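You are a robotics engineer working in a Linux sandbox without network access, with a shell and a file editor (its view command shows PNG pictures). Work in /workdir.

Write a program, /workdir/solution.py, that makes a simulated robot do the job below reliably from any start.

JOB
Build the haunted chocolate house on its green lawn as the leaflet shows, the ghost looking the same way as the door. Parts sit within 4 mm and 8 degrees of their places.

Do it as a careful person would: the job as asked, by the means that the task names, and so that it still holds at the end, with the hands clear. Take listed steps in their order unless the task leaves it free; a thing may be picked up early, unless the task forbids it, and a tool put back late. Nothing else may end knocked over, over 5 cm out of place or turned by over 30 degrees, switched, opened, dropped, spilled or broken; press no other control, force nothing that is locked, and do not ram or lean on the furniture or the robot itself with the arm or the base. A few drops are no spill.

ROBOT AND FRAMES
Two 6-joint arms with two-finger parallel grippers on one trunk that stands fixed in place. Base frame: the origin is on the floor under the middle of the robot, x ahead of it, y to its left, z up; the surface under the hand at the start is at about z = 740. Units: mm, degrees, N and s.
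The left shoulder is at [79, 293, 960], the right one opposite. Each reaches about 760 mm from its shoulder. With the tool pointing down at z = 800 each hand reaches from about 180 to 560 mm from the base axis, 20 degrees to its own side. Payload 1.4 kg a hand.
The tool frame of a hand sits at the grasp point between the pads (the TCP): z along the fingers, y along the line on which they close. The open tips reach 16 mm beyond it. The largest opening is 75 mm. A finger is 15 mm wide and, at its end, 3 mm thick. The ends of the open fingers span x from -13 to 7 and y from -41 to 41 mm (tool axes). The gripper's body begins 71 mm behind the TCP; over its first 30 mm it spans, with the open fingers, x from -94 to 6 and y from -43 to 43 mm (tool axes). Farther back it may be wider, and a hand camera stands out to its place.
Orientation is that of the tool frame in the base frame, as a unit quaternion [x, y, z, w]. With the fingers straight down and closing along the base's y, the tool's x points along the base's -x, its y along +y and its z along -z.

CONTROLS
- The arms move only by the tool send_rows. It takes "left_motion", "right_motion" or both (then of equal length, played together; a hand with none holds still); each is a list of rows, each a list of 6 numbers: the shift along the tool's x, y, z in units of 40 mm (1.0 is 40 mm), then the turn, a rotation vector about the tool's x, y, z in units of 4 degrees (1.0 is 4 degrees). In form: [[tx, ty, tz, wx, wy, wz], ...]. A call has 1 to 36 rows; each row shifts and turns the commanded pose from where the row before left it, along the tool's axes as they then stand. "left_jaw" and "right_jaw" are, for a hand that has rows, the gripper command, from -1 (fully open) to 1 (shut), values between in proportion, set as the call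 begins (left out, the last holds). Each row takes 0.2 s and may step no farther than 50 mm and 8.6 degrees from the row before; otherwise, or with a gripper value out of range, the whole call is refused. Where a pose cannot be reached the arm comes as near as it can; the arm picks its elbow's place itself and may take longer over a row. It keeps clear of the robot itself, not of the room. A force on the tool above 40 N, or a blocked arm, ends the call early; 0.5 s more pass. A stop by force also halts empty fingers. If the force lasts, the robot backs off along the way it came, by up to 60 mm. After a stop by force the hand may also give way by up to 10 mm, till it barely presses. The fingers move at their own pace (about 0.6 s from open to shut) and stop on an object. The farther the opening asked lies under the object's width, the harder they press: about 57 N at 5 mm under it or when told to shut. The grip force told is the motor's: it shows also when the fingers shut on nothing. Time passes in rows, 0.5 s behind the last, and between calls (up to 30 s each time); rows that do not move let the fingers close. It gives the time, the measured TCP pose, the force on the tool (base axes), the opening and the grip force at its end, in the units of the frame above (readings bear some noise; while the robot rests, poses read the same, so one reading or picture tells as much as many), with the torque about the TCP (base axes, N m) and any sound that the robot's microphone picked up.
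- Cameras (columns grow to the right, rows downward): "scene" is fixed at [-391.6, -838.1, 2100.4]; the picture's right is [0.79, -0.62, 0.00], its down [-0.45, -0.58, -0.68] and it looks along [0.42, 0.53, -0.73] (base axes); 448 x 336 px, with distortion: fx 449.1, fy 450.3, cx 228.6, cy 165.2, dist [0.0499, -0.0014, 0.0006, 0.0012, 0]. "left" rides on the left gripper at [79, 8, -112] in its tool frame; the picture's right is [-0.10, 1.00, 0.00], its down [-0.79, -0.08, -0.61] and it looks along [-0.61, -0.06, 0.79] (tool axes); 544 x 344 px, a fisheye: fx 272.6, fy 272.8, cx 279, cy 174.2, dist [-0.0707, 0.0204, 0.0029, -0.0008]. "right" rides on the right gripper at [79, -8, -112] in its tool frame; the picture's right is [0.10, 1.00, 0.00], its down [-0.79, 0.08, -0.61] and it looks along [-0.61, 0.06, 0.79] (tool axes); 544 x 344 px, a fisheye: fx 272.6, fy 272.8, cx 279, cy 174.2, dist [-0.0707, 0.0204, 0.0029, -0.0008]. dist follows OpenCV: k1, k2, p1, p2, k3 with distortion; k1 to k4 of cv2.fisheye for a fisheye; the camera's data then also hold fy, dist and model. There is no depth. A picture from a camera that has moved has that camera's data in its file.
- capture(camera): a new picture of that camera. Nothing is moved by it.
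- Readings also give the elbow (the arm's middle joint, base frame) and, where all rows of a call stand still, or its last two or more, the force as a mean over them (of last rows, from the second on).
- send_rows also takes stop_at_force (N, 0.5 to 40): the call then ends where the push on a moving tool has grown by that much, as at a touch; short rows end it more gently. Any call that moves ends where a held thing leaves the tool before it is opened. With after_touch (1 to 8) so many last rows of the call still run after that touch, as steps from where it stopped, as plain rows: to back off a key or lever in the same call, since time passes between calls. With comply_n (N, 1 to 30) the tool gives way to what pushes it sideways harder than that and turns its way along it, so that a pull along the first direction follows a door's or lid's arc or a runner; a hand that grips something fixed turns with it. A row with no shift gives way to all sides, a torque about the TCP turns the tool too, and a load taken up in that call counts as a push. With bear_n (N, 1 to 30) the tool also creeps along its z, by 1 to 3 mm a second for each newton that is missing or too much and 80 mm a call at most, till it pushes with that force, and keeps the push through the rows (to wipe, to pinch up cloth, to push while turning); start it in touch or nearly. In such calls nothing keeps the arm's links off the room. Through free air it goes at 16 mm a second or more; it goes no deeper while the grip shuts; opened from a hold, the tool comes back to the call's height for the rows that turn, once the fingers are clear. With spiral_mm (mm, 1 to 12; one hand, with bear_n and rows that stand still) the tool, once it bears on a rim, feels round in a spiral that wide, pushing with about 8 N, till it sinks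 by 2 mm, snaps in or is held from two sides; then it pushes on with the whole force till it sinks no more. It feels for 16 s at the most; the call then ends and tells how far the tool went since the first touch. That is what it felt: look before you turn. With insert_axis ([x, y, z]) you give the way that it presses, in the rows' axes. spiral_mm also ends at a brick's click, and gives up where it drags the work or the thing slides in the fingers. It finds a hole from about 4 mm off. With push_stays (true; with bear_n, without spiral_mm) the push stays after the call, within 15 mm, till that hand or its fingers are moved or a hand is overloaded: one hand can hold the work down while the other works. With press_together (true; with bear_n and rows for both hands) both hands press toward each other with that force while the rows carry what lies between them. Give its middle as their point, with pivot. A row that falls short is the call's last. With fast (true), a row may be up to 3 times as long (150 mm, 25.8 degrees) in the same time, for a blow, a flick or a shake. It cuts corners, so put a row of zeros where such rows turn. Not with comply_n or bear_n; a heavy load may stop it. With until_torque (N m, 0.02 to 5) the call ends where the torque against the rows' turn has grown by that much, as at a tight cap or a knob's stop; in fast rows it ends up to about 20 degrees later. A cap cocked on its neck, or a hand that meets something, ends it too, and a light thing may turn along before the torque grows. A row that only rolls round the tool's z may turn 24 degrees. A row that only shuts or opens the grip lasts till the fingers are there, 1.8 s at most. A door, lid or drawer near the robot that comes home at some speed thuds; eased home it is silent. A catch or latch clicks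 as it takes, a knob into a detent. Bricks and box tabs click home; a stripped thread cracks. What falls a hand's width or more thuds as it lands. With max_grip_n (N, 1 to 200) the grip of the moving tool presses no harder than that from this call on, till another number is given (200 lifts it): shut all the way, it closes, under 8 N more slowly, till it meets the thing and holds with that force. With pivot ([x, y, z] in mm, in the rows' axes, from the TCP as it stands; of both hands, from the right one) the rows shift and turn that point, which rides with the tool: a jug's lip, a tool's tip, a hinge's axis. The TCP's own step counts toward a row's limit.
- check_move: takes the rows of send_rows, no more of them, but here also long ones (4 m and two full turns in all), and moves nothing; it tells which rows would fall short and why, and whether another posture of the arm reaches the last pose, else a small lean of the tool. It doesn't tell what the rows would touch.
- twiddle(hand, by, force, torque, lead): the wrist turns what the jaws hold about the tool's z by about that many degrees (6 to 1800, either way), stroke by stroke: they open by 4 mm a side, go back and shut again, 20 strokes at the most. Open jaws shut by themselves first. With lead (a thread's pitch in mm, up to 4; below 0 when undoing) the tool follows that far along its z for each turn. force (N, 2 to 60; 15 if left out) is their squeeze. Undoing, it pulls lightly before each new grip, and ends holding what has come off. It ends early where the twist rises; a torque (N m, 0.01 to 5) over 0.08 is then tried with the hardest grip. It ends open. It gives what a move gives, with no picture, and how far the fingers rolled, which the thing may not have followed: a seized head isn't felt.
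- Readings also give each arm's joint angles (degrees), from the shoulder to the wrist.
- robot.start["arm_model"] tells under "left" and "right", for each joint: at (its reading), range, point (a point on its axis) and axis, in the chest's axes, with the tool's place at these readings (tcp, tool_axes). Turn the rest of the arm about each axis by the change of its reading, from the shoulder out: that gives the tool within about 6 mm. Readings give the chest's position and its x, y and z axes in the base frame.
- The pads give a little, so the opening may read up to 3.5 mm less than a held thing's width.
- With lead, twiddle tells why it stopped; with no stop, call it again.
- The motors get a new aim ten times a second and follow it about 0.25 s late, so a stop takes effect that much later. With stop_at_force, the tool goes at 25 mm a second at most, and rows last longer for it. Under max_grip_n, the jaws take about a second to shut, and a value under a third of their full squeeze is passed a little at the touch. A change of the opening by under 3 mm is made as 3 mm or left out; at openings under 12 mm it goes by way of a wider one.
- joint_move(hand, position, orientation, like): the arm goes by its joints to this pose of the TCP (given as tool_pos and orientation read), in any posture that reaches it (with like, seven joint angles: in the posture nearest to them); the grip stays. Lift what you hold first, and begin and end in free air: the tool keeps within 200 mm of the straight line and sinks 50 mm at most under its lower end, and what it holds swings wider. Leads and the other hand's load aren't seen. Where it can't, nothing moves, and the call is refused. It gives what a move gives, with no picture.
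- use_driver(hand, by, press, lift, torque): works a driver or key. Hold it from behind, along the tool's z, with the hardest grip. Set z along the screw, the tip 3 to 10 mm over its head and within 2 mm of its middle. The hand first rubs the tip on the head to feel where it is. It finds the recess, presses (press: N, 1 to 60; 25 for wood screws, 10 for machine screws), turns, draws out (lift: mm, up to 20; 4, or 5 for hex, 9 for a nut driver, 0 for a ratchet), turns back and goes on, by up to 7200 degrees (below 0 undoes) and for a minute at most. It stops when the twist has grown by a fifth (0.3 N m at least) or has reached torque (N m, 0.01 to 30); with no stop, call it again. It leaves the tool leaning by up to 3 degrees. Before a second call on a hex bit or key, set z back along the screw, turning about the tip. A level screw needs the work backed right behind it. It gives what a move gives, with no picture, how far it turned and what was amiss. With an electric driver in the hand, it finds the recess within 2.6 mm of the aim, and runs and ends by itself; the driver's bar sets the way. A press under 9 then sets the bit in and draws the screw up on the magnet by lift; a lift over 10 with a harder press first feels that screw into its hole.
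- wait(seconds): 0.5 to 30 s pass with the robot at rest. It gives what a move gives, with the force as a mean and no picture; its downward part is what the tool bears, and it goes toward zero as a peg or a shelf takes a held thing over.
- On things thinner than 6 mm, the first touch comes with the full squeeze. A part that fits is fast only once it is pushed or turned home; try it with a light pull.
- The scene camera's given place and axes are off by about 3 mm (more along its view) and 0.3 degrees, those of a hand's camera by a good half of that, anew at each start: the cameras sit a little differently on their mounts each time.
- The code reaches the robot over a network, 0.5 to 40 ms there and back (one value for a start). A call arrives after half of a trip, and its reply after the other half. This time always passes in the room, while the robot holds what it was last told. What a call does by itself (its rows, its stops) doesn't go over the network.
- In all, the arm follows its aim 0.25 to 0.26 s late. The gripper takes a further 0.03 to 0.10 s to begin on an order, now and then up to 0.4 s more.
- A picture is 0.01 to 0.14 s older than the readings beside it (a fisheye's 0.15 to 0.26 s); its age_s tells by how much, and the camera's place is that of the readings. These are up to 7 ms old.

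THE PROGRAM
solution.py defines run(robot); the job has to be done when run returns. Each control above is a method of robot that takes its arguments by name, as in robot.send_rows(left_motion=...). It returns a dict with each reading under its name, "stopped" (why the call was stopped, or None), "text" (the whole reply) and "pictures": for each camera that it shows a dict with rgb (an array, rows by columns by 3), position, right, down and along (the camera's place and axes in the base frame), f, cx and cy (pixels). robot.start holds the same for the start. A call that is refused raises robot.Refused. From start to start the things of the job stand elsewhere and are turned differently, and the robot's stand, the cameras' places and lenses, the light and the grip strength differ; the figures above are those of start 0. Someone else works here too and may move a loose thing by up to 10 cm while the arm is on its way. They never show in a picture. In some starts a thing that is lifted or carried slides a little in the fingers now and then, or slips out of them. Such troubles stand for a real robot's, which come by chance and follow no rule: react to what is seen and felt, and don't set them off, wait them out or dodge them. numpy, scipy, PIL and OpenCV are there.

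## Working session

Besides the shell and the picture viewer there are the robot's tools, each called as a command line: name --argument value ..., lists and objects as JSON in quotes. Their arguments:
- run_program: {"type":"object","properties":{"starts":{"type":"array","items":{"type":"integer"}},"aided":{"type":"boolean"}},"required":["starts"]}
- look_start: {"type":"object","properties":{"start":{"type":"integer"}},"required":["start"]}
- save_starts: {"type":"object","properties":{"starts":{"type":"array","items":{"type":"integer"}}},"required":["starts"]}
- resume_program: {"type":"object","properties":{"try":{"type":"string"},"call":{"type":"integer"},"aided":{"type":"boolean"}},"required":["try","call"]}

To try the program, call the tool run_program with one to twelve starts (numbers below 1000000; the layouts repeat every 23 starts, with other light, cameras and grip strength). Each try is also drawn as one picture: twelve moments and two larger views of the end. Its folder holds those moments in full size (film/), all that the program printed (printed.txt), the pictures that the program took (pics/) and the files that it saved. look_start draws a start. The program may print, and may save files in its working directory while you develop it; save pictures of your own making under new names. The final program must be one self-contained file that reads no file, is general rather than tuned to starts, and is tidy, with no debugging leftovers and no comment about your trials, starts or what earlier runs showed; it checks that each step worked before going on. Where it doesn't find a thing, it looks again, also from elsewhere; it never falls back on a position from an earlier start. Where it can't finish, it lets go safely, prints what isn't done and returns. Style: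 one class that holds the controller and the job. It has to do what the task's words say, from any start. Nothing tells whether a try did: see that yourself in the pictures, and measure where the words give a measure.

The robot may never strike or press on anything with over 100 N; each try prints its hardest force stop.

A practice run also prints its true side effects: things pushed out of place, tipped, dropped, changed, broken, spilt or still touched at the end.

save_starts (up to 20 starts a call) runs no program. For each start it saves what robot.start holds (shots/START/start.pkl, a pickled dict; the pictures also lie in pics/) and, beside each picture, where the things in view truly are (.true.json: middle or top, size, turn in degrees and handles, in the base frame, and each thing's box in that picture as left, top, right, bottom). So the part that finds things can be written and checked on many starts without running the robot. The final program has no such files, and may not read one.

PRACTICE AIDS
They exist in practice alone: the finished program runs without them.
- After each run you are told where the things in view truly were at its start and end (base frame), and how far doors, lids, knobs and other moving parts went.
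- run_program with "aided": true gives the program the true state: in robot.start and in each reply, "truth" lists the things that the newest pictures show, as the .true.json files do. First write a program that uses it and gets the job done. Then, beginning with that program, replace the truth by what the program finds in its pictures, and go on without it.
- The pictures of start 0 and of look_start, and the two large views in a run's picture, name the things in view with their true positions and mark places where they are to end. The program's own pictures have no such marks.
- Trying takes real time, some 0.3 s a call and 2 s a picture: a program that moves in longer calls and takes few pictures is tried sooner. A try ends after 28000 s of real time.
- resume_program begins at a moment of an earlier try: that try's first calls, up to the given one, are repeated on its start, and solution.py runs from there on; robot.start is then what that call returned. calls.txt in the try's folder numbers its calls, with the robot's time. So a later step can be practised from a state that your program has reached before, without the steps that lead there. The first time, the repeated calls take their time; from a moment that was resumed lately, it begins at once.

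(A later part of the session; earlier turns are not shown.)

```bash
cd /workdir && export OMP_NUM_THREADS=1 OPENBLAS_NUM_THREADS=1; python3 wb.py 027_start36:476 027_start37:479; grep -h "DRAG" runs/027_start3[67]/log.txt; python3 is.py 027 | tail -20
```

```text
027_start36:476 tombstone [ 446.9  470.4  748.    -0.     0.1 -103. ] [ 613.9  264.6  745.9    0.1   -0.  -175.6]
left {'reach': 76, 'ok': 33, 'room': 5}
    room 28 [(0.0, 47, 8, -24, 'reach'), (0.0, 47, 8, -24, 'ok'), (0.0, 47, 8, -32, 'reach'), (0.0, 47, 8, -32, 'ok'), (0.0, 47, 8, -40, 'reach'), (0.0, 47, 8, -40, 'ok')]
    reach 2 [(0.3, 38, 8, -16, 'reach'), (0.3, 38, 8, -16, 'ok')]
right {'reach': 114}
027_start37:479 tombstone [397.3 350.6 748.    0.   -0.  -84.1] [566.  193.7 746.3  -0.1   0.  172.9]
left {'reach': 40, 'ok': 53, 'room': 21}
    room 30 [(0.0, 47, 8, -24, 'ok'), (0.0, 47, 8, -32, 'ok'), (0.0, 47, 8, -40, 'ok'), (0.0, 47, 8, -48, 'room'), (0.0, 47, 8, -48, 'reach'), (0.0, 47, 8, -56, 'room')]
    dip 2 [(-0.6, 47, 8, -16, 'ok')]
    reach 10 [(1.2, 36, 30, -24, 'reach'), (1.2, 36, 30, -24, 'ok'), (0.2, 36, 30, -16, 'reach'), (0.2, 36, 30, -16, 'ok'), (0.0, 36, 30, -32, 'reach'), (0.0, 36, 30, -32, 'ok')]
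right {'reach': 114}
[26 37.5] DRAG lawn [ 561.8  251.1 -176.8] -> [ 481.8  211.1 -176.8] 5
[476 612.0] DRAG lawn [ 522.8  197.4 -175.6] -> [562.8  37.4 -95.6] 9
[476 612.0] DRAGGED False [ 522.8  197.4  739.8    0.1   -0.  -175.6] False
[476 612.0] DRAG lawn [ 522.8  197.4 -175.6] -> [562.8  37.4 -95.6] 9
[476 612.0] DRAGGED False [ 522.8  197.4  739.8    0.1   -0.  -175.6] False
[476 612.0] DRAG lawn [ 522.8  197.4 -175.6] -> [562.8  37.4 -95.6] 9
[476 612.0] DRAGGED False [ 522.8  197.4  739.8    0.1   -0.  -175.6] False
[476 612.0] DRAG lawn [ 522.8  197.4 -175.6] -> [562.8  37.4 -95.6] 9
[476 612.0] DRAGGED False [ 522.8  197.4  739.8    0.1   -0.  -175.6] False
[476 612.0] DRAG lawn [ 522.8  197.4 -175.6] -> [562.8  37.4 -95.6] 9
[476 612.0] DRAGGED False [ 522.8  197.4  739.8    0.1   -0.  -175.6] False
[476 612.0] DRAG lawn [ 522.8  197.4 -175.6] -> [562.8  37.4 -95.6] 9
[476 612.0] DRAGGED False [ 522.8  197.4  739.8    0.1   -0.  -175.6] False
[476 612.0] DRAG lawn [ 522.8  197.4 -175.6] -> [562.8  37.4 -95.6] 9
[476 612.0] DRAGGED False [ 522.8  197.4  739.8    0.1   -0.  -175.6] False
[476 612.0] DRAG lawn [ 522.8  197.4 -175.6] -> [562.8  37.4 -95.6] 9
[476 612.0] DRAGGED False [ 522.8  197.4  739.8    0.1   -0.  -175.6] False
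[476 612.0] DRAG lawn [ 522.8  197.4 -175.6] -> [562.8  37.4 -95.6] 9
[476 612.0] DRAGGED False [ 522.8  197.4  739.8    0.1   -0.  -175.6] False
[476 612.0] DRAG lawn [ 522.8  197.4 -175.6] -> [562.8  37.4 -95.6] 9
[476 612.0] DRAGGED False [ 522.8  197.4  739.8    0.1   -0.  -175.6] False
[476 612.0] DRAG lawn [ 522.8  197.4 -175.6] -> [562.8  37.4 -95.6] 9
[476 612.0] DRAGGED False [ 522.8  197.4  739.8    0.1   -0.  -175.6] False
[476 612.0] DRAG lawn [ 522.8  197.4 -175.6] -> [562.8  37.4 -95.6] 9
[476 612.0] DRAGGED False [ 522.8  197.4  739.8    0.1   -0.  -175.6] False
[476 612.0] DRAG lawn [ 522.8  197.4 -175.6] -> [562.8  37.4 -95.6] 9
[476 612.0] DRAGGED False [ 522.8  197.4  739.8    0.1   -0.  -175.6] False
[476 612.0] DRAG lawn [ 522.8  197.4 -175.6] -> [562.8  37.4 -95.6] 9
[476 612.0] DRAGGED False [ 522.8  197.4  739.8    0.1   -0.  -175.6] False
[476 612.0] DRAG lawn [ 522.8  197.4 -175.6] -> [562.8  37.4 -95.6] 9
[476 612.0] DRAGGED False [ 522.8  197.4  739.8    0.1   -0.  -175.6] False
[476 612.0] DRAG lawn [ 522.8  197.4 -175.6] -> [562.8  37.4 -95.6] 9
[476 612.0] DRAGGED False [ 522.8  197.4  739.8    0.1   -0.  -175.6] False
[476 612.0] DRAG lawn [ 522.8  197.4 -175.6] -> [562.8  37.4 -95.6] 9
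[476 612.0] DRAGGED False [ 522.8  197.4  739.8    0.1   -0.  -175.6] False
[476 612.0] DRAG lawn [ 522.8  197.4 -175.6] -> [562.8  37.4 -95.6] 9
[476 612.0] DRAGGED False [ 522.8  197.4  739.8    0.1   -0.  -175.6] False
[476 612.0] DRAG lawn [ 522.8  197.4 -175.6] -> [562.8  37.4 -95.6] 9
[476 612.0] DRAGGED False [ 522.8  197.4  739.8    0.1   -0.  -175.6] False
[476 612.0] DRAG lawn [ 522.8  197.4 -175.6] -> [562.8  37.4 -95.6] 9
[476 612.0] DRAGGED False [ 522.8  197.4  739.8    0.1   -0.  -175.6] False
[476 612.0] DRAG lawn [ 522.8  197.4 -175.6] -> [562.8  37.4 -95.6] 9
[476 612.0] DRAGGED False [ 522.8  197.4  739.8    0.1   -0.  -175.6] False
[476 612.0] DRAG lawn [ 522.8  197.4 -175.6] -> [562.8  37.4 -95.6] 9
[476 612.0] DRAGGED False [ 522.8  197.4  739.8    0.1   -0.  -175.6] False
[476 612.0] DRAG lawn [ 522.8  197.4 -175.6] -> [562.8  37.4 -95.6] 9
[476 612.0] DRAGGED False [ 522.8  197.4  739.8    0.1   -0.  -175.6] False
[476 612.0] DRAG lawn [ 522.8  197.4 -175.6] -> [562.8  37.4 -95.6] 9
[476 612.0] DRAGGED False [ 522.8  197.4  739.8    0.1   -0.  -175.6] False
[26 37.1] DRAG lawn [498.2 110.3  99.3] -> [458.2 150.3 179.3] 9
[43 73.0] DRAGGED True [462.7 144.8 740.2  -0.   -0.  173.1] False
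[126 182.3] DRAG block [489.4 387.7 -86.8] -> [ 449.4  387.7 -116.8] 4
[143 212.3] DRAGGED True [ 451.2  385.8  740.     0.     0.  -114.8] False
[218 307.1] DRAG block [ 451.2  385.9 -114.3] -> [491.2 385.9 -84.3] 4
[238 334.4] DRAGGED True [490.5 386.4 740.    0.    0.  -85.1] False
[479 624.9] DRAG lawn [463.3 145.9 172.9] -> [ 463.3  185.9 -167.1] 3
[479 624.9] DRAGGED False [463.3 145.9 740.2  -0.1   0.  172.9] False
[479 624.9] DRAG lawn [463.3 145.9 172.9] -> [ 463.3  185.9 -167.1] 3
[479 624.9] DRAGGED False [463.3 145.9 740.2  -0.1   0.  172.9] False
[479 624.9] DRAG lawn [463.3 145.9 172.9] -> [ 463.3  185.9 -167.1] 3
[479 624.9] DRAGGED False [463.3 145.9 740.2  -0.1   0.  172.9] False
[479 624.9] DRAG lawn [463.3 145.9 172.9] -> [ 463.3  185.9 -167.1] 3
[479 624.9] DRAGGED False [463.3 145.9 740.2  -0.1   0.  172.9] False
[479 624.9] DRAG lawn [463.3 145.9 172.9] -> [ 463.3  185.9 -167.1] 3
[479 624.9] DRAGGED False [463.3 145.9 740.2  -0.1   0.  172.9] False
[479 624.9] DRAG lawn [463.3 145.9 172.9] -> [ 463.3  185.9 -167.1] 3
[479 624.9] DRAGGED False [463.3 145.9 740.2  -0.1   0.  172.9] False
[479 624.9] DRAG lawn [463.3 145.9 172.9] -> [ 463.3  185.9 -167.1] 3
[479 624.9] DRAGGED False [463.3 145.9 740.2  -0.1   0.  172.9] False
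[479 624.9] DRAG lawn [463.3 145.9 172.9] -> [ 463.3  185.9 -167.1] 3
[479 624.9] DRAGGED False [463.3 145.9 740.2  -0.1   0.  172.9] False
[479 624.9] DRAG lawn [463.3 145.9 172.9] -> [ 463.3  185.9 -167.1] 3
[479 624.9] DRAGGED False [463.3 145.9 740.2  -0.1   0.  172.9] False
[479 624.9] DRAG lawn [463.3 145.9 172.9] -> [ 463.3  185.9 -167.1] 3
[479 624.9] DRAGGED False [463.3 145.9 740.2  -0.1   0.  172.9] False
[479 624.9] DRAG lawn [463.3 145.9 172.9] -> [ 463.3  185.9 -167.1] 3
[479 624.9] DRAGGED False [463.3 145.9 740.2  -0.1   0.  172.9] False
[479 624.9] DRAG lawn [463.3 145.9 172.9] -> [ 463.3  185.9 -167.1] 3
[479 624.9] DRAGGED False [463.3 145.9 740.2  -0.1   0.  172.9] False
[479 624.9] DRAG lawn [463.3 145.9 172.9] -> [ 463.3  185.9 -167.1] 3
[479 624.9] DRAGGED False [463.3 145.9 740.2  -0.1   0.  172.9] False
[479 624.9] DRAG lawn [463.3 145.9 172.9] -> [ 463.3  185.9 -167.1] 3
[479 624.9] DRAGGED False [463.3 145.9 740.2  -0.1   0.  172.9] False
[479 624.9] DRAG lawn [463.3 145.9 172.9] -> [ 463.3  185.9 -167.1] 3
[479 624.9] DRAGGED False [463.3 145.9 740.2  -0.1   0.  172.9] False
[479 624.9] DRAG lawn [463.3 145.9 172.9] -> [ 463.3  185.9 -167.1] 3
[479 624.9] DRAGGED False [463.3 145.9 740.2  -0.1   0.  172.9] False
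[479 624.9] DRAG lawn [463.3 145.9 172.9] -> [ 463.3  185.9 -167.1] 3
[479 624.9] DRAGGED False [463.3 145.9 740.2  -0.1   0.  172.9] False
[479 624.9] DRAG lawn [463.3 145.9 172.9] -> [ 463.3  185.9 -167.1] 3
[479 624.9] DRAGGED False [463.3 145.9 740.2  -0.1   0.  172.9] False
[479 624.9] DRAG lawn [463.3 145.9 172.9] -> [ 463.3  185.9 -167.1] 3
[479 624.9] DRAGGED False [463.3 145.9 740.2  -0.1   0.  172.9] False
[479 624.9] DRAG lawn [463.3 145.9 172.9] -> [ 463.3  185.9 -167.1] 3
[479 624.9] DRAGGED False [463.3 145.9 740.2  -0.1   0.  172.9] False
[479 624.9] DRAG lawn [463.3 145.9 172.9] -> [ 463.3  185.9 -167.1] 3
[479 624.9] DRAGGED False [463.3 145.9 740.2  -0.1   0.  172.9] False
[479 624.9] DRAG lawn [463.3 145.9 172.9] -> [ 463.3  185.9 -167.1] 3
[479 624.9] DRAGGED False [463.3 145.9 740.2  -0.1   0.  172.9] False
[479 624.9] DRAG lawn [463.3 145.9 172.9] -> [ 463.3  185.9 -167.1] 3
[479 624.9] DRAGGED False [463.3 145.9 740.2  -0.1   0.  172.9] False
[479 624.9] DRAG lawn [463.3 145.9 172.9] -> [ 463.3  185.9 -167.1] 3
[479 624.9] DRAGGED False [463.3 145.9 740.2  -0.1   0.  172.9] False
 wall8 24 -24:33 -16:5×29^50 -8:4×19^55 0:12×17^23 8:29 24:60
      long []
gable8 24 -56:33 -40:21,67,92 -32:50 -16:16×21^55 -8:17 0:17,17
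      long [('027/41', -40, 92)]
ghost31 8 -40:33 -24:33 -8:25 0:28,37 16:25,29 24:29
      long []
mpkin39 9 8:5×24^40 16:33,33 24:21,31
      long []
spire46 11 -48:17 -32:17 -24:4×29^44 -16:21,21 -8:25 0:17 16:29
      long []
stone30 15 -56:21,25 -48:108 0:21,78,385 8:49 16:42 24:7×28^61
      long [('027/35', 0, 385), ('027/36', -48, 108), ('027/45', 0, 78)]
stone8 5 -16:55 8:28 16:76 24:25 48:21
      long [('027/46', 16, 76)]
tower40 11 -32:38 -24:34,42,84 -16:6×38^54 0:17
      long [('027/37', -24, 84)]
```

```bash
cd /workdir && export OMP_NUM_THREADS=1 OPENBLAS_NUM_THREADS=1; grep -n -A3 "Trouble" runs/027_start36/log.txt | head -8 | cut -c1-220; cat > a.py <<'E'
from wb import *
b=loadck('027_start36',476,'advance')
for p in b.parts[:7]: p.pose=b.seats(p)[0]
for part in b.parts[7:9]:
    part.parent,part.pose=b.block,shift(28,-96,8)
    b.parts[8].parent,b.parts[8].pose=b.block,shift(28,-96,8)
    pose=b.place(part.base)@b.seats(part)[0]
    built=b.bulk(b.lawn,b.lawn.pose)
    print(part.spot)
    for i in range(0,len(part.grasps),len(LEANS)):
        G=part.grasps[i:i+len(LEANS)];out=[]
        for g in G[1:-1]:
            ends,le=foot_ends(part.kind,g.pose)
            dips = np.array([shift(z=z) @ pose @ ends @ shift(x) @ turn(Y, le) for x, z in ((-2, 13), (2, 6))])
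            tools = (dips @ np.linalg.inv(ends) @ g.pose).reshape(4, 4, 4)
            d=hand_room(tools,g.width,built).reshape(2,2).min(0)
            out.append('%3.0f/%3.0f'%(hand_room(pose@g.pose,g.width+8,built+[(b.lawn.shape,b.lawn.pose)]),d.max()))
        print(G[0].point[2],G[0].width,'cam',G[9].pose[:2,0].round(),' '.join(out))
    part.parent,part.pose=part.base,b.seats(part)[0]
print(list(LEANS)[1:-1])
E
python3 a.py
```

```text
36:Trouble: the lawn is not where it was
37-[32 58.1] FIND lawn True 1 None
38-[33 60.5]   play l 7 gap 66.0 lag [-0.5 -0.5 -2.5] [0.1 0.1 0.1] F [0.9, -0.1, -0.3] 
39-[34 62.5]   play l 7 gap 75.0 lag [-0.   0.8 -1.5] [-0.1 -0.1 -0.3] F [0.6, -1.1, -0.1] 
--
568:Trouble: no hand can bring the tombstone to its place
569-[476 612.0] DRAG lawn [ 522.8  197.4 -175.6] -> [562.8  37.4 -95.6] 9
570-[476 612.0] DRAGGED False [ 522.8  197.4  739.8    0.1   -0.  -175.6] False
(-54, -60, 6, 0)
38 8 cam [-1.  0.]  -0/  3   3/  3   2/  8   1/  8  -1/  8  -1/  3  -4/  3  -4/  2  -4/ -2  -2/ -2  -2/ -2  -2/ -2  -2/ -2  -2/ -2  -5/ -2  -8/ -2 -20/ -4
38 8 cam [ 1. -0.] -16/ -2  -2/ -2  -2/ -2  -4/ -2  -4/ -2  -4/ -2  -2/  0  -2/  3  -2/  4  -2/  5  -0/  8  -1/  8   1/  8   1/  8   1/  3  -7/  3 -20/  3
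47 8 cam [-1.  0.]   4/  5   3/  8   4/  8   2/ 10  -1/ 10  -1/  6  -4/  3  -2/  3  -4/ -1  -2/  3  -2/ -1  -2/  0  -2/  0  -2/ -2  -2/ -2  -5/ -2 -11/ -2
47 8 cam [ 1. -0.]  -7/ -2  -2/ -2  -2/ -2  -4/  1  -3/ -1  -4/  0  -1/  3  -2/  5  -2/  8  -1/  8   1/  9   2/ 10   4/ 10   4/ 10   4/  5   2/  5 -11/  3
36 30 cam [-0. -1.]  -2/  4  11/ 12   6/ 10  -1/  5  -3/ -1  -4/ -2  -3/ -3  -7/ -3  -3/ -4 -11/ -4 -11/ -3 -11/ -4 -19/ -4 -30/-10 -30/-24 -33/-33 -30/-30
36 30 cam [0. 1.] -15/-14 -12/-14 -13/-13 -13/-10 -12/ -9 -12/ -2  -4/ -1  -5/  7  -5/ 16   0/ 19   8/ 19   8/ 19   8/ 18   9/ 19   4/  6 -10/ -7 -22/-20
(-96, -60, 6, 0)
38 8 cam [-1.  0.]  -0/  5  10/  4  10/ 16   8/ 16   6/ 15  -0/ 15  -0/ 12  -1/  3  -3/  3  -4/ -2  -4/ -3  -4/ -4  -4/ -4  -4/ -4  -5/ -4  -8/ -4 -20/ -4
38 8 cam [ 1. -0.] -16/ -4  -4/ -3  -4/ -2  -2/  3  -2/  8  -2/  9   1/  6   4/ 11   5/ 14   6/ 14   7/ 14   8/ 14  10/ 15  11/  9   6/  4  -7/  5 -20/  5
47 8 cam [-1.  0.]   9/  9  12/  9  12/ 17  11/ 17   8/ 17   4/ 16  -1/ 15  -1/  7  -3/  3  -4/  3  -4/ -2  -4/ -2  -4/ -3  -4/ -4  -4/ -4  -5/ -4 -11/ -4
47 8 cam [ 1. -0.]  -7/ -4  -4/ -2  -4/  3  -2/  8  -2/ 10   1/  7   4/  9   6/ 14   7/ 15   9/ 16  10/ 16  10/ 17  10/ 17  10/ 17  10/  8   2/  9 -11/  9
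36 30 cam [-0. -1.]  -2/  4   4/  9   4/  9   4/  8  -2/  5   0/  2  -3/  0  -3/ -2  -3/ -2  -3/ -2  -3/ -3  -3/ -3  -3/ -4  -4/ -4 -13/ -4 -26/-10 -22/-22
36 30 cam [0. 1.] -12/ -2  -5/ -6  -3/ -7 -10/ -2  -3/  1  -2/  4  -1/  8   5/ 12   5/ 13   5/ 13   5/ 12   5/ 12   4/ 12   4/ 12   4/  6 -10/ -7 -22/-20
[-64, -56, -48, -40, -32, -24, -16, -8, 0, 8, 16, 24, 32, 40, 48, 56, 64]
```

```bash
cd /workdir && export OMP_NUM_THREADS=1 OPENBLAS_NUM_THREADS=1; cat dp.py; python3 dp.py tomb 027_start35 | cut -c1-200 | head -40
```

```text
# dips: estimate before and after, with the true foot offset (across, z) after
import sys,re,glob,pickle,numpy as np
kind=sys.argv[1]
for run in sys.argv[2:]:
    log={c[0]:c for c in pickle.load(open(f'runs/{run}/calls.pkl','rb'))};L=open(f'runs/{run}/log.txt').read().split('\n')
    ev=[];on=False
    for l in L:
        m=re.match(r'\[(\d+) ',l)
        if m: n=int(m[1])
        if 'INSERT' in l: on=kind in l;ev+=[('I',n,tk,w)]*on
        if 'TAKE' in l: on=False;tk=re.sub(r'.*(lean \S+).*(w \S+).*',r'\1 \2',l)
        if 'watch from' in l or 'NO WATCH' in l: w=l[l.find(']')+1:40]
        if on:
            p=re.search(r'play . (\d+) .*F \[(.*?)\]',l)
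            if p: ev.append(('P',n,int(p[1]),float(p[2].split(',')[2])))
            p=re.search(r'to seat \[(.*?)\]',l)
            if p:
                e=('L',n,np.array(p[1].split(),float))
                if ev[-1][0]=='L': ev[-1]=e
                else: ev.append(e)
    def true(n):
        T=log[n][3]['truth']+log[n-1][3].get('truth',[]);la=[t for t in T if 'lawn' in t['name']];ts=sorted([t for t in T if kind in t['name']],key=lambda t:-t['centre'][2])
        if not la or not ts: return ''
        a=np.radians(la[0]['yaw']);d=np.array(ts[0]['centre'])-la[0]['centre']
        return '%.1f,%.1f z%d t%d y%d'%(d[0]*np.cos(a)+d[1]*np.sin(a),-d[0]*np.sin(a)+d[1]*np.cos(a),ts[0]['centre'][2],ts[0]['tilt'],(ts[0]['yaw']-la[0]['yaw']+90)%180-90)
    for i,e in enumerate(ev):
        if e[0]=='I': print(run,*e[1:])
        if e[0]=='P' and e[2]==13 and abs(ev[i-1][2][4])>3 and i+1<len(ev) and ev[i+1][0]=='L' and abs(ev[i+1][2][4])>4:
            print('  ',e[1],ev[i-1][2][:4],true(ev[i-1][1]),'->',ev[i+1][2][:4],true(ev[i+1][1]),'F%.0f'%e[3])
027_start35 356 lean 24 w 30    watch from 439 side 0.84 u
   365 [-3.1 -0.4 15.9 -0.1] -54.2,-59.0 z785 t11 y0 -> [-2.5 -2.2 10.3 -0.3] -55.3,-58.2 z780 t11 y0 F0
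   398 [ 2.   0.7 16.6  0.5] -50.0,-60.5 z787 t11 y0 -> [1.8 0.3 8.2 0.3] -50.0,-60.5 z779 t11 y0 F0
027_start35 433 lean 0 w 30    watch from 349 side 0.15 u
   442 [-2.  -0.6 17.   0.2] -97.6,-58.3 z785 t12 y0 -> [-2.8 -1.1 11.7  0.1] -97.4,-60.3 z776 t12 y1 F-0
   463 [-1.6 -0.  16.9  0.1] -98.5,-59.4 z785 t12 y0 -> [-1.3 -2.4 11.6 -0.9] -98.7,-57.5 z780 t12 y0 F3
   488 [-1.3  2.  16.9 -0.2] -98.2,-61.4 z785 t12 y0 -> [-3.5 -1.9 13.6 -0.4] -96.4,-60.2 z778 t12 y1 F-0
   497 [-3.7  0.9 16.7  0.1] -96.4,-60.2 z784 t12 y1 -> [-3.  -1.  12.6 -0.1] -97.3,-61.3 z777 t12 y0 F-1
   514 [-2.5  1.6 16.3 -0.2] -97.3,-61.3 z784 t12 y1 -> [-1.4 -0.7 11.5 -0.1] -98.4,-60.4 z776 t12 y0 F-0
027_start35 529 lean 0 w 30    watch from 349 side 0.14 u
   542 [-2.  -0.1 16.  -0.2] -97.5,-59.3 z784 t12 y0 -> [-1.9 -1.1 11.4 -1.8] -97.5,-59.3 z780 t12 y0 F5
   559 [-3.   0.  16.5 -0.1] -96.5,-59.2 z785 t12 y1 -> [-3.4 -2.1 12.9 -0.4] -96.4,-60.2 z777 t12 y1 F0
   576 [-1.3  2.  16.9  0.6] -98.2,-61.4 z785 t12 y0 -> [-1.1 -0.6 13.6 -0.4] -98.2,-61.4 z778 t12 y0 F-0
   589 [-2.7  1.4 17.8  0.1] -97.3,-61.3 z785 t12 y0 -> [-2.4 -1.2 12.9 -0.2] -97.3,-61.3 z777 t12 y0 F0
   598 [-2.1  1.1 16.3  0.1] -97.3,-61.3 z784 t12 y0 -> [-1.6 -0.5 13.1 -0.5] -98.2,-61.4 z778 t12 y0 F-0
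027_start35 613 lean 0 w 30    watch from 350 side 0.14 u
   622 [-3.4 -0.8 15.3 -0.3] -96.5,-59.2 z783 t12 y1 -> [-2.7 -0.8 12.2 -0.1] -97.4,-60.3 z777 t13 y1 F0
   631 [-3.7  0.8 16.1 -0.1] -96.4,-60.2 z784 t13 y1 -> [-3.9 -2.9 14.4 -1. ] -96.5,-59.2 z780 t13 y0 F5
   648 [-2.5  1.5 16.1  0.1] -97.3,-61.3 z784 t12 y1 -> [-3.3 -1.2 12.4 -0.8] -96.3,-61.2 z776 t12 y1 F-0
   665 [-2.2  1.9 16.   0.2] -97.1,-62.3 z783 t12 y1 -> [-2.7 -1.3 10.5  0.5] -97.4,-60.3 z775 t12 y1 F2
   686 [-1.1  2.  15.4 -0.1] -98.2,-61.4 z783 t12 y1 -> [-2.7 -0.  13.5 -0.9] -97.3,-61.3 z779 t12 y1 F5
027_start35 701 lean 0 w 30    watch from 350 side 0.13 u
   710 [-1.3 -0.2 16.5 -0.2] -98.4,-60.4 z784 t12 y1 -> [-3.2 -4.1 14.8 -0.9] -96.6,-58.2 z780 t12 y1 F4
   727 [-2.4  0.8 16.6  0.1] -97.4,-60.3 z784 t13 y1 -> [-2.6 -0.7 12.5 -0.1] -97.3,-61.3 z777 t13 y1 F1
   736 [-2.3  1.3 15.8 -0. ] -97.3,-61.3 z783 t13 y1 -> [-3.4 -0.7 12.4 -0.3] -96.3,-61.2 z777 t13 y1 F-1
   749 [-1.5  1.9 17.9  0.5] -98.2,-61.4 z785 t12 y1 -> [-2.9  0.8 15.   0. ] -97.1,-62.3 z780 t12 y1 F5
   766 [-2.1  1.2 17.3  0.3] -97.3,-61.3 z785 t12 y1 -> [-3.  -0.8 12.5  0.9] -97.4,-60.3 z777 t12 y1 F-0
027_start35 781 lean 0 w 30    watch from 351 side 0.13 u
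   790 [-2.   0.8 15.4  0.3] -98.2,-61.4 z782 t12 y1 -> [-3.  -0.4  8.9  1.2] -97.4,-60.3 z775 t13 y0 F-0
```

```bash
cd /workdir && export OMP_NUM_THREADS=1 OPENBLAS_NUM_THREADS=1; cat lk.py | head -30; cat > dz.py <<'E'
# presses: true z change vs readings' z change vs estimate's, by force and lag
import sys,re,glob,pickle,numpy as np
from scipy.spatial.transform import Rotation
R=[]
H={'side':32,'moon':59,'door':59,'tomb':22,'towe':59,'spir':32,'ghos':29,'pump':23}
for d in sorted(sum((glob.glob(f'runs/{p}*') for p in sys.argv[1:]),[])):
    try: log={c[0]:c for c in pickle.load(open(f'{d}/calls.pkl','rb'))}
    except Exception: continue
    ev=[];on=False
    for l in open(f'{d}/log.txt'):
        m=re.match(r'\[(\d+) ',l)
        if m: n=int(m[1])
        if 'INSERT' in l: on=True;kind=l.split('INSERT ')[1][:4]
        if 'TAKE' in l or 'PLACED' in l or 'Trouble' in l: on=False
        if on:
            p=re.search(r'play (.) (\d+) .*lag \[(.*?)\].*F \[(.*?)\]',l)
            if p: ev.append(('P',n,int(p[2]),float(p[4].split(',')[2]),np.array(p[3].split(),float),p[1],kind))
            p=re.search(r'to seat \[(.*?)\]',l)
            if p:
                e=('L',n,np.array(p[1].split(),float))
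                if ev and ev[-1][0]=='L': ev[-1]=e
                else: ev.append(e)
    def true(n,kind,hand):
        T=log[n][3].get('truth',[])+log[n-1][3].get('truth',[]);tp=np.array(log[n-2][3].get(hand+'_tool_pos') or log[n][3].get(hand+'_tool_pos') or log[n-3][3][hand+'_tool_pos'])
        ts=sorted([t for t in T if kind in t['name']],key=lambda t:np.linalg.norm(t['centre']-tp))
        return ts[0]['centre'][2] if ts else np.nan
    def tool(n,hand):
        while hand+'_tool_pos' not in log[n][3]: n-=1
        return np.array(log[n][3][hand+'_tool_pos'])
    for i,e in enumerate(ev[1:-1],1):
        if e[0]=='P' and e[2]==13 and ev[i-1][0]=='L' and ev[i+1][0]=='L' and np.hypot(*ev[i+1][2][3:5])>2.5 and ev[i-1][2][2]>10:
            hand={'l':'left','r':'right'}[e[5]]
            try: a,b=true(ev[i-1][1],e[6],hand),true(ev[i+1][1],e[6],hand)
            except Exception: continue
            dr=tool(e[1],hand)[2]-tool(ev[i-1][1],hand)[2]
            Fb=next(x[3] for x in ev[i-1::-1] if x[0]=='P') if any(x[0]=='P' for x in ev[:i]) else 0
            R.append((list(H).index(e[6]),e[3],e[4][2],b-a,dr,ev[i+1][2][2]-ev[i-1][2][2],Fb,b-746-H[e[6]]-(109 if e[6]=='spir' else 0)))
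R=np.array(R);R=R[np.isfinite(R).all(1)];np.save('/tmp/dz.npy',R)
print(len(R))
for lo,hi in ((-9,-1),(-1,.5),(.5,1.5),(1.5,2.5),(2.5,4),(4,6),(6,30)):
    S=R[(R[:,1]>=lo)&(R[:,1]<hi)]
    if len(S): print('F',lo,hi,len(S),'lag %.1f±%.1f'%(S[:,2].mean(),S[:,2].std()),'true-read %.1f±%.1f'%((S[:,3]-S[:,4]).mean(),(S[:,3]-S[:,4]).std()),'est-true %.1f±%.1f'%((S[:,5]-S[:,3]).mean(),(S[:,5]-S[:,3]).std()))
for k,name in enumerate(H):
    S=R[R[:,0]==k]
    if len(S): print(name,len(S),'true-read %.1f±%.1f'%((S[:,3]-S[:,4]).mean(),(S[:,3]-S[:,4]).std()),'est-true %.1f±%.1f'%((S[:,5]-S[:,3]).mean(),(S[:,5]-S[:,3]).std()),'F>2: %.0f%%'%(100*(S[:,1]>2).mean()))
print('lag vs F',np.polyfit(R[:,1],R[:,2],1),np.std(R[:,2]-np.polyval(np.polyfit(R[:,1],R[:,2],1),R[:,1])))
E
python3 dz.py 027 024 025
```

```text
# offline replay of one look: python3 lk.py RUN N [x0 y0 x1 y1 scale]
import pickle,sys,json,glob
src=''.join(open(f'src/{f}.py').read() for f in ('p1','p2','p3','p4','dev'))
open('/tmp/sol_lk.py','w').write(src); exec(compile(src,'/tmp/sol_lk.py','exec'))
from PIL import Image
def pics(run): return sorted(glob.glob(f'runs/{run}/pics/*.png'),key=lambda f:int(os.path.basename(f).split('_')[0]))
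def picture(run,n):
    log=pickle.load(open(f'runs/{run}/calls.pkl','rb'))
    caps=[c for c in log if c[1]=='capture']
    k=[c[0] for c in caps].index(n); cam=caps[k][2]['camera']
    files=pics(run)
    files=files[len(files)-len(caps):]
    d=json.load(open(files[k][:-4]+'.json')); d['rgb']=np.array(Image.open(files[k]).convert('RGB'))
    last=[c for c in log if c[0]<n and c[1]!='capture']
    return cam,d,(last[-1][3] if last else None),caps[k][3]
class R:
    Refused=ValueError
    def __init__(s,run,n):
        s.cam,s.pic,s.last,s.cap=picture(run,n)
        s.start=pickle.load(open('shots/19/start.pkl','rb'))
    def capture(s,camera): return dict(s.cap,pictures={camera:s.pic})
def load(run,n):
    r=R(run,n);b=Dev(Proxy(r));b.resume(f'runs/{run}/ck{n:03d}_look.pkl');b.robot.n=n-1;b.reply=r.last or b.reply;b.checkpoint=lambda t:None
    return b,b.arms[r.cam]
if __name__=='__main__':
    run,n=sys.argv[1],int(sys.argv[2]);b,arm=load(run,n)
    os.chdir('/tmp');view=b.look(arm)
    a=[int(v) for v in sys.argv[3:]] or [0,0,544,344,2]
    k=a[4];im=draw(view,k)[a[1]*k:a[3]*k,a[0]*k:a[2]*k]
    if len(sys.argv)>3:
326
F -9 -1 39 lag 0.7±1.1 true-read 0.2±0.4 est-true 0.2±0.6
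F -1 0.5 207 lag 0.5±1.2 true-read 0.1±0.5 est-true 0.3±1.1
F 0.5 1.5 31 lag 0.7±0.9 true-read 0.3±0.4 est-true 0.4±1.2
F 1.5 2.5 20 lag 1.4±1.1 true-read 0.5±0.5 est-true 0.1±0.7
F 2.5 4 13 lag 2.4±0.4 true-read 0.9±0.4 est-true -0.2±0.3
F 4 6 13 lag 2.8±0.7 true-read 0.6±0.5 est-true 0.8±1.0
F 6 30 3 lag 2.9±0.9 true-read 1.4±0.6 est-true -0.6±0.5
side 66 true-read 0.2±0.6 est-true 0.1±0.6 F>2: 20%
moon 37 true-read 0.3±0.6 est-true 0.1±0.5 F>2: 3%
door 26 true-read 0.0±0.5 est-true 0.1±0.6 F>2: 0%
tomb 96 true-read 0.3±0.5 est-true 0.8±1.4 F>2: 20%
towe 44 true-read 0.3±0.4 est-true -0.1±1.1 F>2: 2%
spir 23 true-read 0.1±0.5 est-true -0.0±0.5 F>2: 0%
ghos 16 true-read 0.1±0.6 est-true 0.0±0.6 F>2: 0%
pump 18 true-read 0.1±0.5 est-true -0.1±0.5 F>2: 6%
lag vs F [0.34265733 0.69709126] 1.1502421087564896
```

```bash
cd /workdir && export OMP_NUM_THREADS=1 OPENBLAS_NUM_THREADS=1; cat > dz2.py <<'E'
# successive looks while inserting: true motion of the held thing vs readings, by kind of move
import sys,re,glob,pickle,numpy as np
from scipy.spatial.transform import Rotation
R=[]
for d in sorted(sum((glob.glob(f'runs/{p}*') for p in sys.argv[1:]),[])):
    try: log={c[0]:c for c in pickle.load(open(f'{d}/calls.pkl','rb'))}
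    except Exception: continue
    on=False;prev=None
    for l in open(f'{d}/log.txt'):
        m=re.match(r'\[(\d+) ',l)
        if m: n=int(m[1])
        if 'TAKE' in l: on=False;hand=l.split('TAKE')[1].split(' lean')[0].split()[-1]
        if 'INSERT' in l: on=True;kind=l.split('INSERT ')[1][:4];prev=None;rows=[]
        if 'PLACED' in l or 'Trouble' in l or 'inspected' in l: on=False
        if not on: continue
        p=re.search(r'play (.) (\d+) .*lag \[(.*?)\].*F \[(.*?)\]',l)
        if p: rows.append(int(p[2]));F=np.array(p[4].split(','),float)
        if 'look '+hand[0] in l:
            k=n
            while hand+'_tool_pos' not in log[k][3]: k-=1
            r=log[k][3];tp=np.array(r[hand+'_tool_pos']);Q=Rotation.from_quat(r[hand+'_orientation']).as_matrix();F=np.array(r[hand+'_contact_force'])
            ts=sorted([t for t in log[n][3].get('truth',[]) if kind in t['name']],key=lambda t:np.linalg.norm(t['centre']-tp))
            if not ts or r[hand+'_grip_force']<1: prev=None;continue
            c=np.array(ts[0]['centre'],float)
            if prev is not None and rows:
                pred=tp+Q@prev[1].T@(prev[2]-prev[0]);e=c-pred
                u=tp[:2]-[60,300 if hand=='left' else -300];u/=np.linalg.norm(u)
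                R.append((e[:2]@u,e[:2]@[-u[1],u[0]],e[2],np.linalg.norm(F),np.linalg.norm(prev[3]),sum(rows),np.linalg.norm(tp-prev[0]),kind=='tomb'))
            prev=tp,Q,c,F;rows=[]
R=np.array(R);print(len(R))
def show(name,S):
    if len(S): print('%-22s'%name,len(S),'mean',S[:,:3].mean(0).round(1),'sd',np.sqrt((S[:,:3].var(0)-1/6).clip(0)).round(1),'95%',np.percentile(abs(S[:,:3]),95,axis=0).round(1))
F=np.maximum(R[:,3],R[:,4])
for lo,hi in ((0,1.5),(1.5,2.5),(2.5,4),(4,7),(7,40)): show(f'F {lo}-{hi}',R[(F>=lo)&(F<hi)])
for lo,hi in ((0,2),(2,5),(5,12),(12,25),(25,200)): show(f'move {lo}-{hi} F<2.5',R[(F<2.5)&(R[:,6]>=lo)&(R[:,6]<hi)])
show('dips',R[(R[:,5]==13)&(F<2.5)]);show('tomb',R[(R[:,7]==1)&(F<2.5)])
E
python3 dz2.py 027 024 025
```

```text
1252
F 0-1.5                478 mean [ 0.  -0.   0.1] sd [0.2 0.8 0.5] 95% [0.9 1.8 1.1]
F 1.5-2.5              379 mean [-0.   0.   0.1] sd [0.5 0.8 0.5] 95% [1.1 1.8 1.2]
F 2.5-4                120 mean [0.1 0.  0.1] sd [0.6 0.8 0.9] 95% [1.4 1.7 1.7]
F 4-7                  128 mean [0.  0.  0.1] sd [0.7 0.9 1. ] 95% [1.5 1.9 2.2]
F 7-40                 147 mean [ 0.  -0.   0.5] sd [0.6 0.8 1.4] 95% [1.4 1.6 3.5]
move 0-2 F<2.5         109 mean [-0.1 -0.1  0. ] sd [0.4 0.7 0.3] 95% [0.9 1.7 0.9]
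move 2-5 F<2.5         295 mean [0.  0.  0.1] sd [0.3 0.8 0.3] 95% [0.9 1.9 0.9]
move 5-12 F<2.5        442 mean [0.  0.  0.1] sd [0.4 0.8 0.6] 95% [1.  1.7 1.3]
move 12-25 F<2.5       11 mean [-0.2 -0.1  0.9] sd [0.8 1.2 1. ] 95% [1.6 2.2 2.7]
dips                   341 mean [0.  0.  0.2] sd [0.4 0.8 0.5] 95% [1.  1.6 1.4]
tomb                   269 mean [ 0.  -0.   0.1] sd [0.3 0.8 0.6] 95% [1.  2.  1.2]
```

```bash
cd /workdir && export OMP_NUM_THREADS=1 OPENBLAS_NUM_THREADS=1; cat zo.py; grep -n "look" runs/027_start35/log.txt | awk -F'[][ ]' '$2>=436 && $2<=447' | cut -c1-150; python3 zo.py 60 027_start35:440,441,444,445
```

```text
# zoom on the held thing: zo.py HALF RUN:n,n  (overlay of last fit)
from lk import *
Dev.say=lambda *a:None
half=int(sys.argv[1]);ims=[]
for spec in sys.argv[2:]:
  run,ns=spec.split(':')
  for n in map(int,ns.split(',')):
    b,arm=load(run,n);b.resting=True;th=b.holder().held;seat=lambda:as_step(between(b.place(b.aim[0])@b.aim[1],b.place(th)))
    s0=seat();view=Builder.look(b,arm,trusting=arm is not b.watcher and bool(os.environ.get('TR')));print(n,s0,seat(),th.support,th.shown)
    c=to_pixels(view.lens,apply(between(b.place(arm.camera),b.place(th)),th.shape.middle*[1,1,.6]))[0].astype(int);k=round(220/half)
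    view.fits=[f for f in view.fits if th.number in f[0].owner][-1:]+[f for f in view.fits if b.lawn.number in f[0].owner][-1:]
    im=np.pad(draw(view,k),((half*k,half*k),(half*k,half*k),(0,0)))[c[1]*k:(c[1]+2*half)*k,c[0]*k:(c[0]+2*half)*k];ims.append(cv2.resize(im,(440,440)))
c=min(len(ims),3);ims+=[ims[0]*0]*(-len(ims)%c)
cv2.imwrite('/tmp/m.png',np.vstack([np.hstack(ims[k:k+c]) for k in range(0,len(ims),c)]))
487:[436 601.6]   look r lawn:96/137 side:36/11 door:50/6 moon:66/38 roof:79/75 towe:91/11 spir:88/16 ghos:87/30 3.5s
489:[437 601.6]   look l lawn:87/101 tomb:50/6 tomb:100/16 roof:97/102 2.2s
492:[440 604.5]   look r lawn:96/139 tomb:92/12 side:27/11 door:33/6 moon:63/38 roof:82/78 towe:82/11 spir:81/16 ghos:90/30 3.9s
494:[441 604.5]   look l lawn:90/103 tomb:57/7 tomb:92/13 roof:85/109 2.1s
497:[444 609.4]   look r lawn:96/129 side:62/8 door:33/6 moon:66/38 roof:80/74 towe:91/11 spir:81/16 ghos:90/30 4.0s
499:[445 609.4]   look l lawn:99/86 tomb:0/5 tomb:94/18 roof:31/94 2.2s
440 [-2.2 -0.1 16.8  0.  11.2  0. ] [-2.2 -0.  16.9  0.  11.2  0. ] 0.9166666666666666 12
441 [-2.2 -0.  16.9  0.  11.2  0. ] [-2.  -0.6 17.   0.2 11.1  0. ] 0.9230769230769231 13
444 [-3.   0.7  7.9 -0.  11.4  0.1] [-2.9  0.6  7.9 -0.  11.4  0. ] 0.0 0
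445 [-2.9  0.6  7.9 -0.  11.4  0. ] [-2.8 -1.1 11.7  0.1 11.4  0.3] 0.9444444444444444 18
```

View /tmp/m.png

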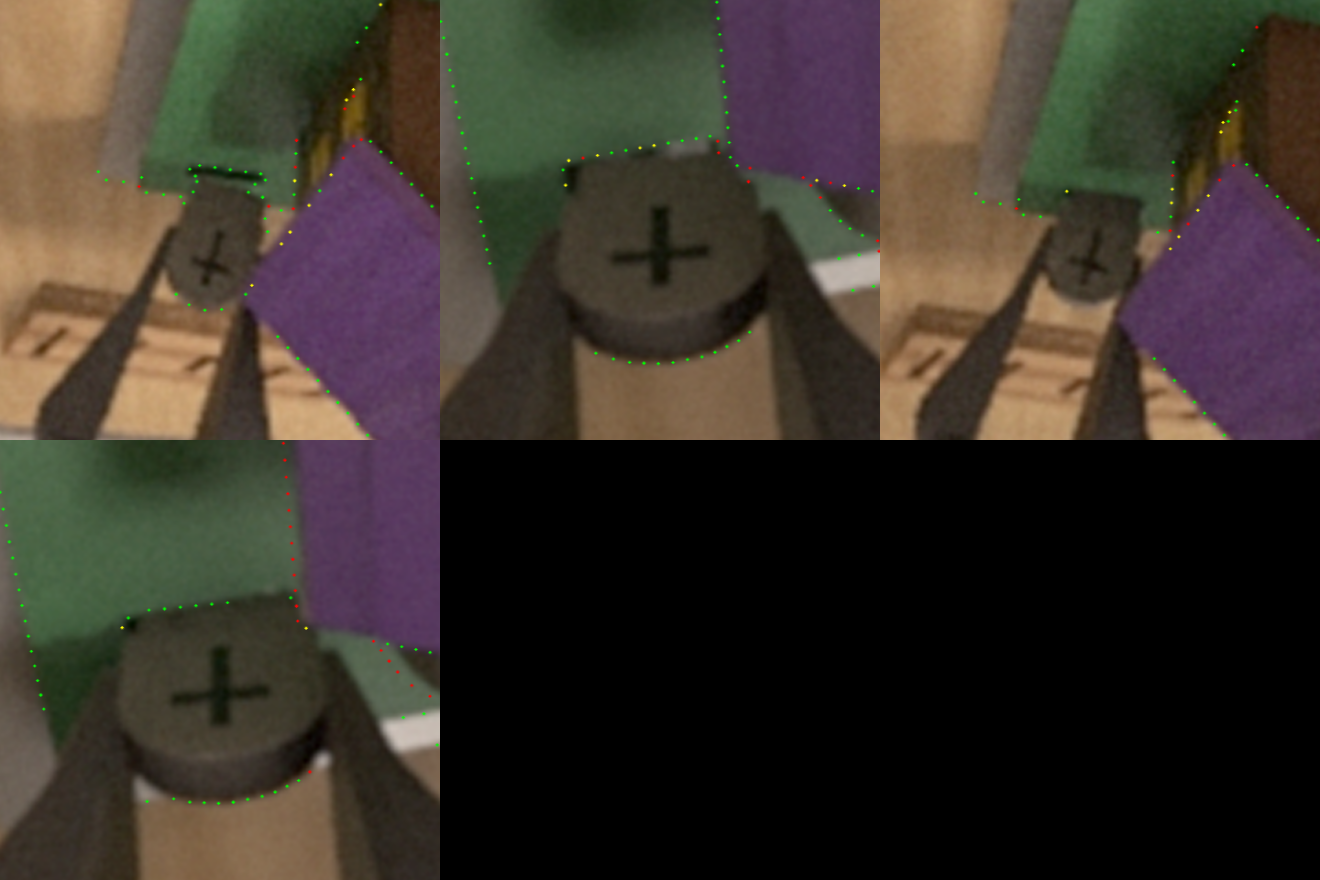

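```bash
cd /workdir && export OMP_NUM_THREADS=1 OPENBLAS_NUM_THREADS=1; cat ed.py; cat > rp.py <<'E'
# replay the estimation of insertions: rp.py KIND4 RUN...   env MODE
from lk import *
import re
Dev.say=lambda *a:None
H={'side':32,'moon':59,'door':59,'tomb':22,'towe':59,'spir':32,'ghos':29,'pump':23}
class RR:
    Refused=ValueError
    def __init__(s,run):
        s.start=pickle.load(open('shots/19/start.pkl','rb'));s.log={c[0]:c for c in pickle.load(open(f'runs/{run}/calls.pkl','rb'))}
        caps=[n for n,c in s.log.items() if c[1]=='capture'];s.files=dict(zip(caps,pics(run)[-len(caps):]))
    def capture(s,camera):
        s.n+=1;c=s.log[s.n];assert c[2]['camera']==camera
        d=json.load(open(s.files[s.n][:-4]+'.json'));d['rgb']=np.array(Image.open(s.files[s.n]).convert('RGB'))
        return dict(c[3],pictures={camera:d})
kind=sys.argv[1];E=[]
for run in sys.argv[2:]:
    r=RR(run)
    for ck in sorted(glob.glob(f'runs/{run}/ck*_insert.pkl')):
        b=Dev(Proxy(r));b.resume(ck);b.checkpoint=lambda t:None;b.look=lambda a,trusting=False:Builder.look(b,a,trusting)
        arm=b.holder();th=arm.held
        if th.kind[:4]!=kind: continue
        if th.kind[:4]==kind and len(E)>int(os.environ.get('MAX',999)): continue
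        r.n=b.robot.n;b.robot=r;base,seat=b.aim;out=[];count=0
        while count<int(os.environ.get('N',14)):
            c=r.log.get(r.n+1)
            if not c: break
            if c[1]=='capture':
                want=[b.watcher.hand,arm.hand] if b.watcher else [arm.hand]
                if [r.log[r.n+1+k][2].get('camera') for k in range(len(want))]!=want: break
                b.resting=True;b.look_holding(arm);count+=1
                T=r.log[r.n][3]['truth'];ts=sorted([t for t in T if kind in t['name']],key=lambda t:length(t['centre']-b.place(th)[:3,3]-[0,0,H[kind]]))
                la=[t for t in T if 'lawn' in t['name']]
                if ts and la:
                    est=apply(between(b.lawn.pose,b.place(th)),np.array([0,0,H[kind]]))[0]
                    tr=apply(np.linalg.inv(shift(*la[0]['centre'][:2],TABLE)@turn(Z,la[0]['yaw'])),np.array(ts[0]['centre'],float))[0]
                    out.append(est-tr)
            else:
                r.n+=1
                if c[1]=='send_rows' and (arm.hand+'_motion' not in c[2] or arm.hand+'_jaw' in c[2] or len(c[2][arm.hand+'_motion'])>20): break
                b.take_readings(c[3])
                if c[1]=='send_rows' and len(c[2][arm.hand+'_motion']) in (13,10):
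                    b.loosen(arm.tool,spread(*JOLT*float(os.environ.get('J',0))));b.nudged(base)
        out=np.array(out)
        if len(out): E+=list(out);print(run[4:],os.path.basename(ck)[2:5],'y',out[:,1].round(0).astype(int),'z',out[:,2].round(0).astype(int),flush=True)
E=np.array(E);print('rms',np.sqrt((E**2).mean(0)).round(2),'>2:',(abs(E)>2).mean(0).round(2),len(E))
E
python3 - <<'E'
from ed import F
F('p2').sub("""        moved = length(joints - arm.joints)
        kept = np.exp(-moved / 60) * (0.7 + 0.3 * np.exp(-moved))
        arm.joints = joints
        arm.tool.pose = as_pose(kept * as_step(arm.tool.pose))
        self.renew(arm.tool, kept * np.eye(6), spread(*DRIFT) * (1 - kept ** 2))
""","""        moved, arm.joints = length(joints - arm.joints), joints
        swing, *_, tool = arm_frames(arm.hand, joints)
        aside, play = np.r_[swing[:3, 1] @ tool[:3, :3], 0, 0, 0], 0.3 * (1 - np.exp(-moved))
        kept = np.exp(-moved / 60) * (np.eye(6) - play * (np.outer(aside, aside) + np.diag([0, 0, 0, 1, 1, 1])))
        arm.tool.pose = as_pose(kept @ as_step(arm.tool.pose))
        self.renew(arm.tool, kept, spread(*DRIFT) - kept @ spread(*DRIFT) @ kept)
""")
F('p2').sub("DRIFT = np.array([1.3, 1.3, 1.8, 0.25, 0.25, 0.22])","DRIFT = np.array([1.5, 1.5, 1.5, 0.24, 0.24, 0.24])")
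F('p2').sub('''"""Takes new joint readings. The part of the arm's error that holds for one posture fades as the arm moves."""''','''"""Takes new joint readings. The part of the arm's error that holds for one posture fades as the arm moves.

        Even a short move takes up the play of the joints that bear no weight.
        """''')
E
(J=0 N=10 python3 rp.py tomb 027_start35 027_start36 027_start45 027_start46 027_start41 027_start40 > /tmp/rpa.txt 2>&1 &
cp -r src /tmp/src_new; mkdir -p /tmp/old && cd /tmp/old && ln -sfn /workdir/old/src_c12 src && ln -sfn /workdir/runs runs && ln -sfn /workdir/shots shots && sed 's#/tmp/sol_lk.py#/tmp/sol_lk2.py#g' /workdir/lk.py > lk.py && cp /workdir/rp.py . && J=0.5 N=10 python3 rp.py tomb 027_start35 027_start36 027_start45 027_start46 027_start41 027_start40 > /tmp/rpb.txt 2>&1; wait); cat /tmp/rpb.txt /tmp/rpa.txt
```

```text
class F:
    def __init__(s,name): s.f=f'/workdir/src/{name}.py' if '.' not in name else name;s.p=open(s.f).read()
    def sub(s,a,b):
        assert s.p.count(a)==1,(a,s.p.count(a));s.p=s.p.replace(a,b);open(s.f,'w').write(s.p);return s
    def cut(s,a,b,new):
        i=s.p.index(a);j=s.p.index(b,i);s.p=s.p[:i]+new+s.p[j:];open(s.f,'w').write(s.p);return s
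start35 356 y [ 0 -1  0 -1  0  1  0  0  0  0] z [-2 -2 -2 -2 -2 -2 -2 -2 -3 -3]
start35 433 y [-1 -1  1  0  0 -1  0  0  0 -1] z [-1  0  3 -1 -1  0  0 -1  0  0]
start35 529 y [ 0 -1 -1  0  0 -1 -1  2  2  0] z [-1 -1  0 -1 -1  0 -1  3  3  0]
start35 613 y [ 0  0  1 -1  2  0 -1  0  2  0] z [0 0 3 0 3 1 1 0 4 0]
start35 701 y [ 0  1  2  0  0 -1  2  0  2  0] z [ 0  0  2  0 -1  0  3  0  3  1]
start35 781 y [2 1 1 1 1 2 1] z [2 1 1 2 1 1 1]
start36 368 y [2 1 1 1 1 1 1 0 1 1] z [ 0 -1  0  0  0  0  0  0  0 -1]
start45 334 y [-1 -1 -1 -1 -2 -2 -2] z [-2 -4 -5 -5 -6 -6 -6]
start45 391 y [ 0 -1  0 -1  0  0  0  0  0  0] z [0 0 0 0 0 0 0 0 0 0]
start46 408 y [1 1 1] z [0 1 0]
start46 449 y [ 0  0  0  1 -1  0  0  0  0  0] z [1 1 1 1 1 1 1 1 1 1]
start41 387 y [ 1  1  1  0 -1] z [-1 -3 -4 -5 -8]
start41 435 y [2 1 1 2 1 2 1 1 0] z [3 3 3 2 2 5 4 3 1]
start40 505 y [-1 -1  0  0] z [-1 -1 -2 -2]
start40 546 y [0 0 0 0] z [0 0 1 0]
rms [0.7 0.9 2.2] >2: [0.  0.  0.3] 119
start35 356 y [ 0 -1  0 -1  0  1  0  0  0  0] z [-2 -1 -2 -2 -3 -2 -2 -2 -3 -3]
start35 433 y [-1 -1 -1 -1  0  0  0 -1 -1 -1] z [-1 -1 -1 -1 -1  0  0 -1  0  0]
start35 529 y [ 0  0 -1  0  0  0 -1  0  0  0] z [-1  0  0 -1  0  0 -1  0  0  0]
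start35 613 y [ 0  0  0  0  0  0 -1  0  0  0] z [ 0  0  0  0 -1  0  1  0  0  0]
start35 701 y [ 0  0  0  0  0  0  0  0  2 -2] z [ 0  0 -1  0  0  0  0  0  3 -2]
start35 781 y [ 1  0  1  0  0  0 -1] z [ 2  1  1  0  0 -1 -1]
start36 368 y [2 1 1 1 1 1 1 0 1 1] z [ 0 -1  0  0  0  0  0  0  0 -1]
start45 334 y [-1 -1 -1 -1 -2 -2 -2] z [-2 -4 -5 -5 -6 -6 -6]
start45 391 y [-1 -1  0 -1  0  0  0  0 -1 -1] z [ 1  0  0  0  0  0 -1  0 -1 -1]
start46 408 y [1 1 1] z [0 1 0]
start46 449 y [ 0  0  0  1 -1  0  0  0  0  0] z [1 1 1 1 1 1 1 1 0 1]
start41 387 y [1 1 1 0 0] z [-2 -2 -4 -4 -5]
start41 435 y [2 1 1 1 1 1 1 0 1] z [3 4 3 2 1 3 2 2 1]
start40 505 y [-1 -1  0  0] z [-1 -1 -2 -2]
start40 546 y [0 0 0 0] z [ 0  0  1 -1]
rms [0.8 0.8 1.9] >2: [0.  0.  0.2] 119
```

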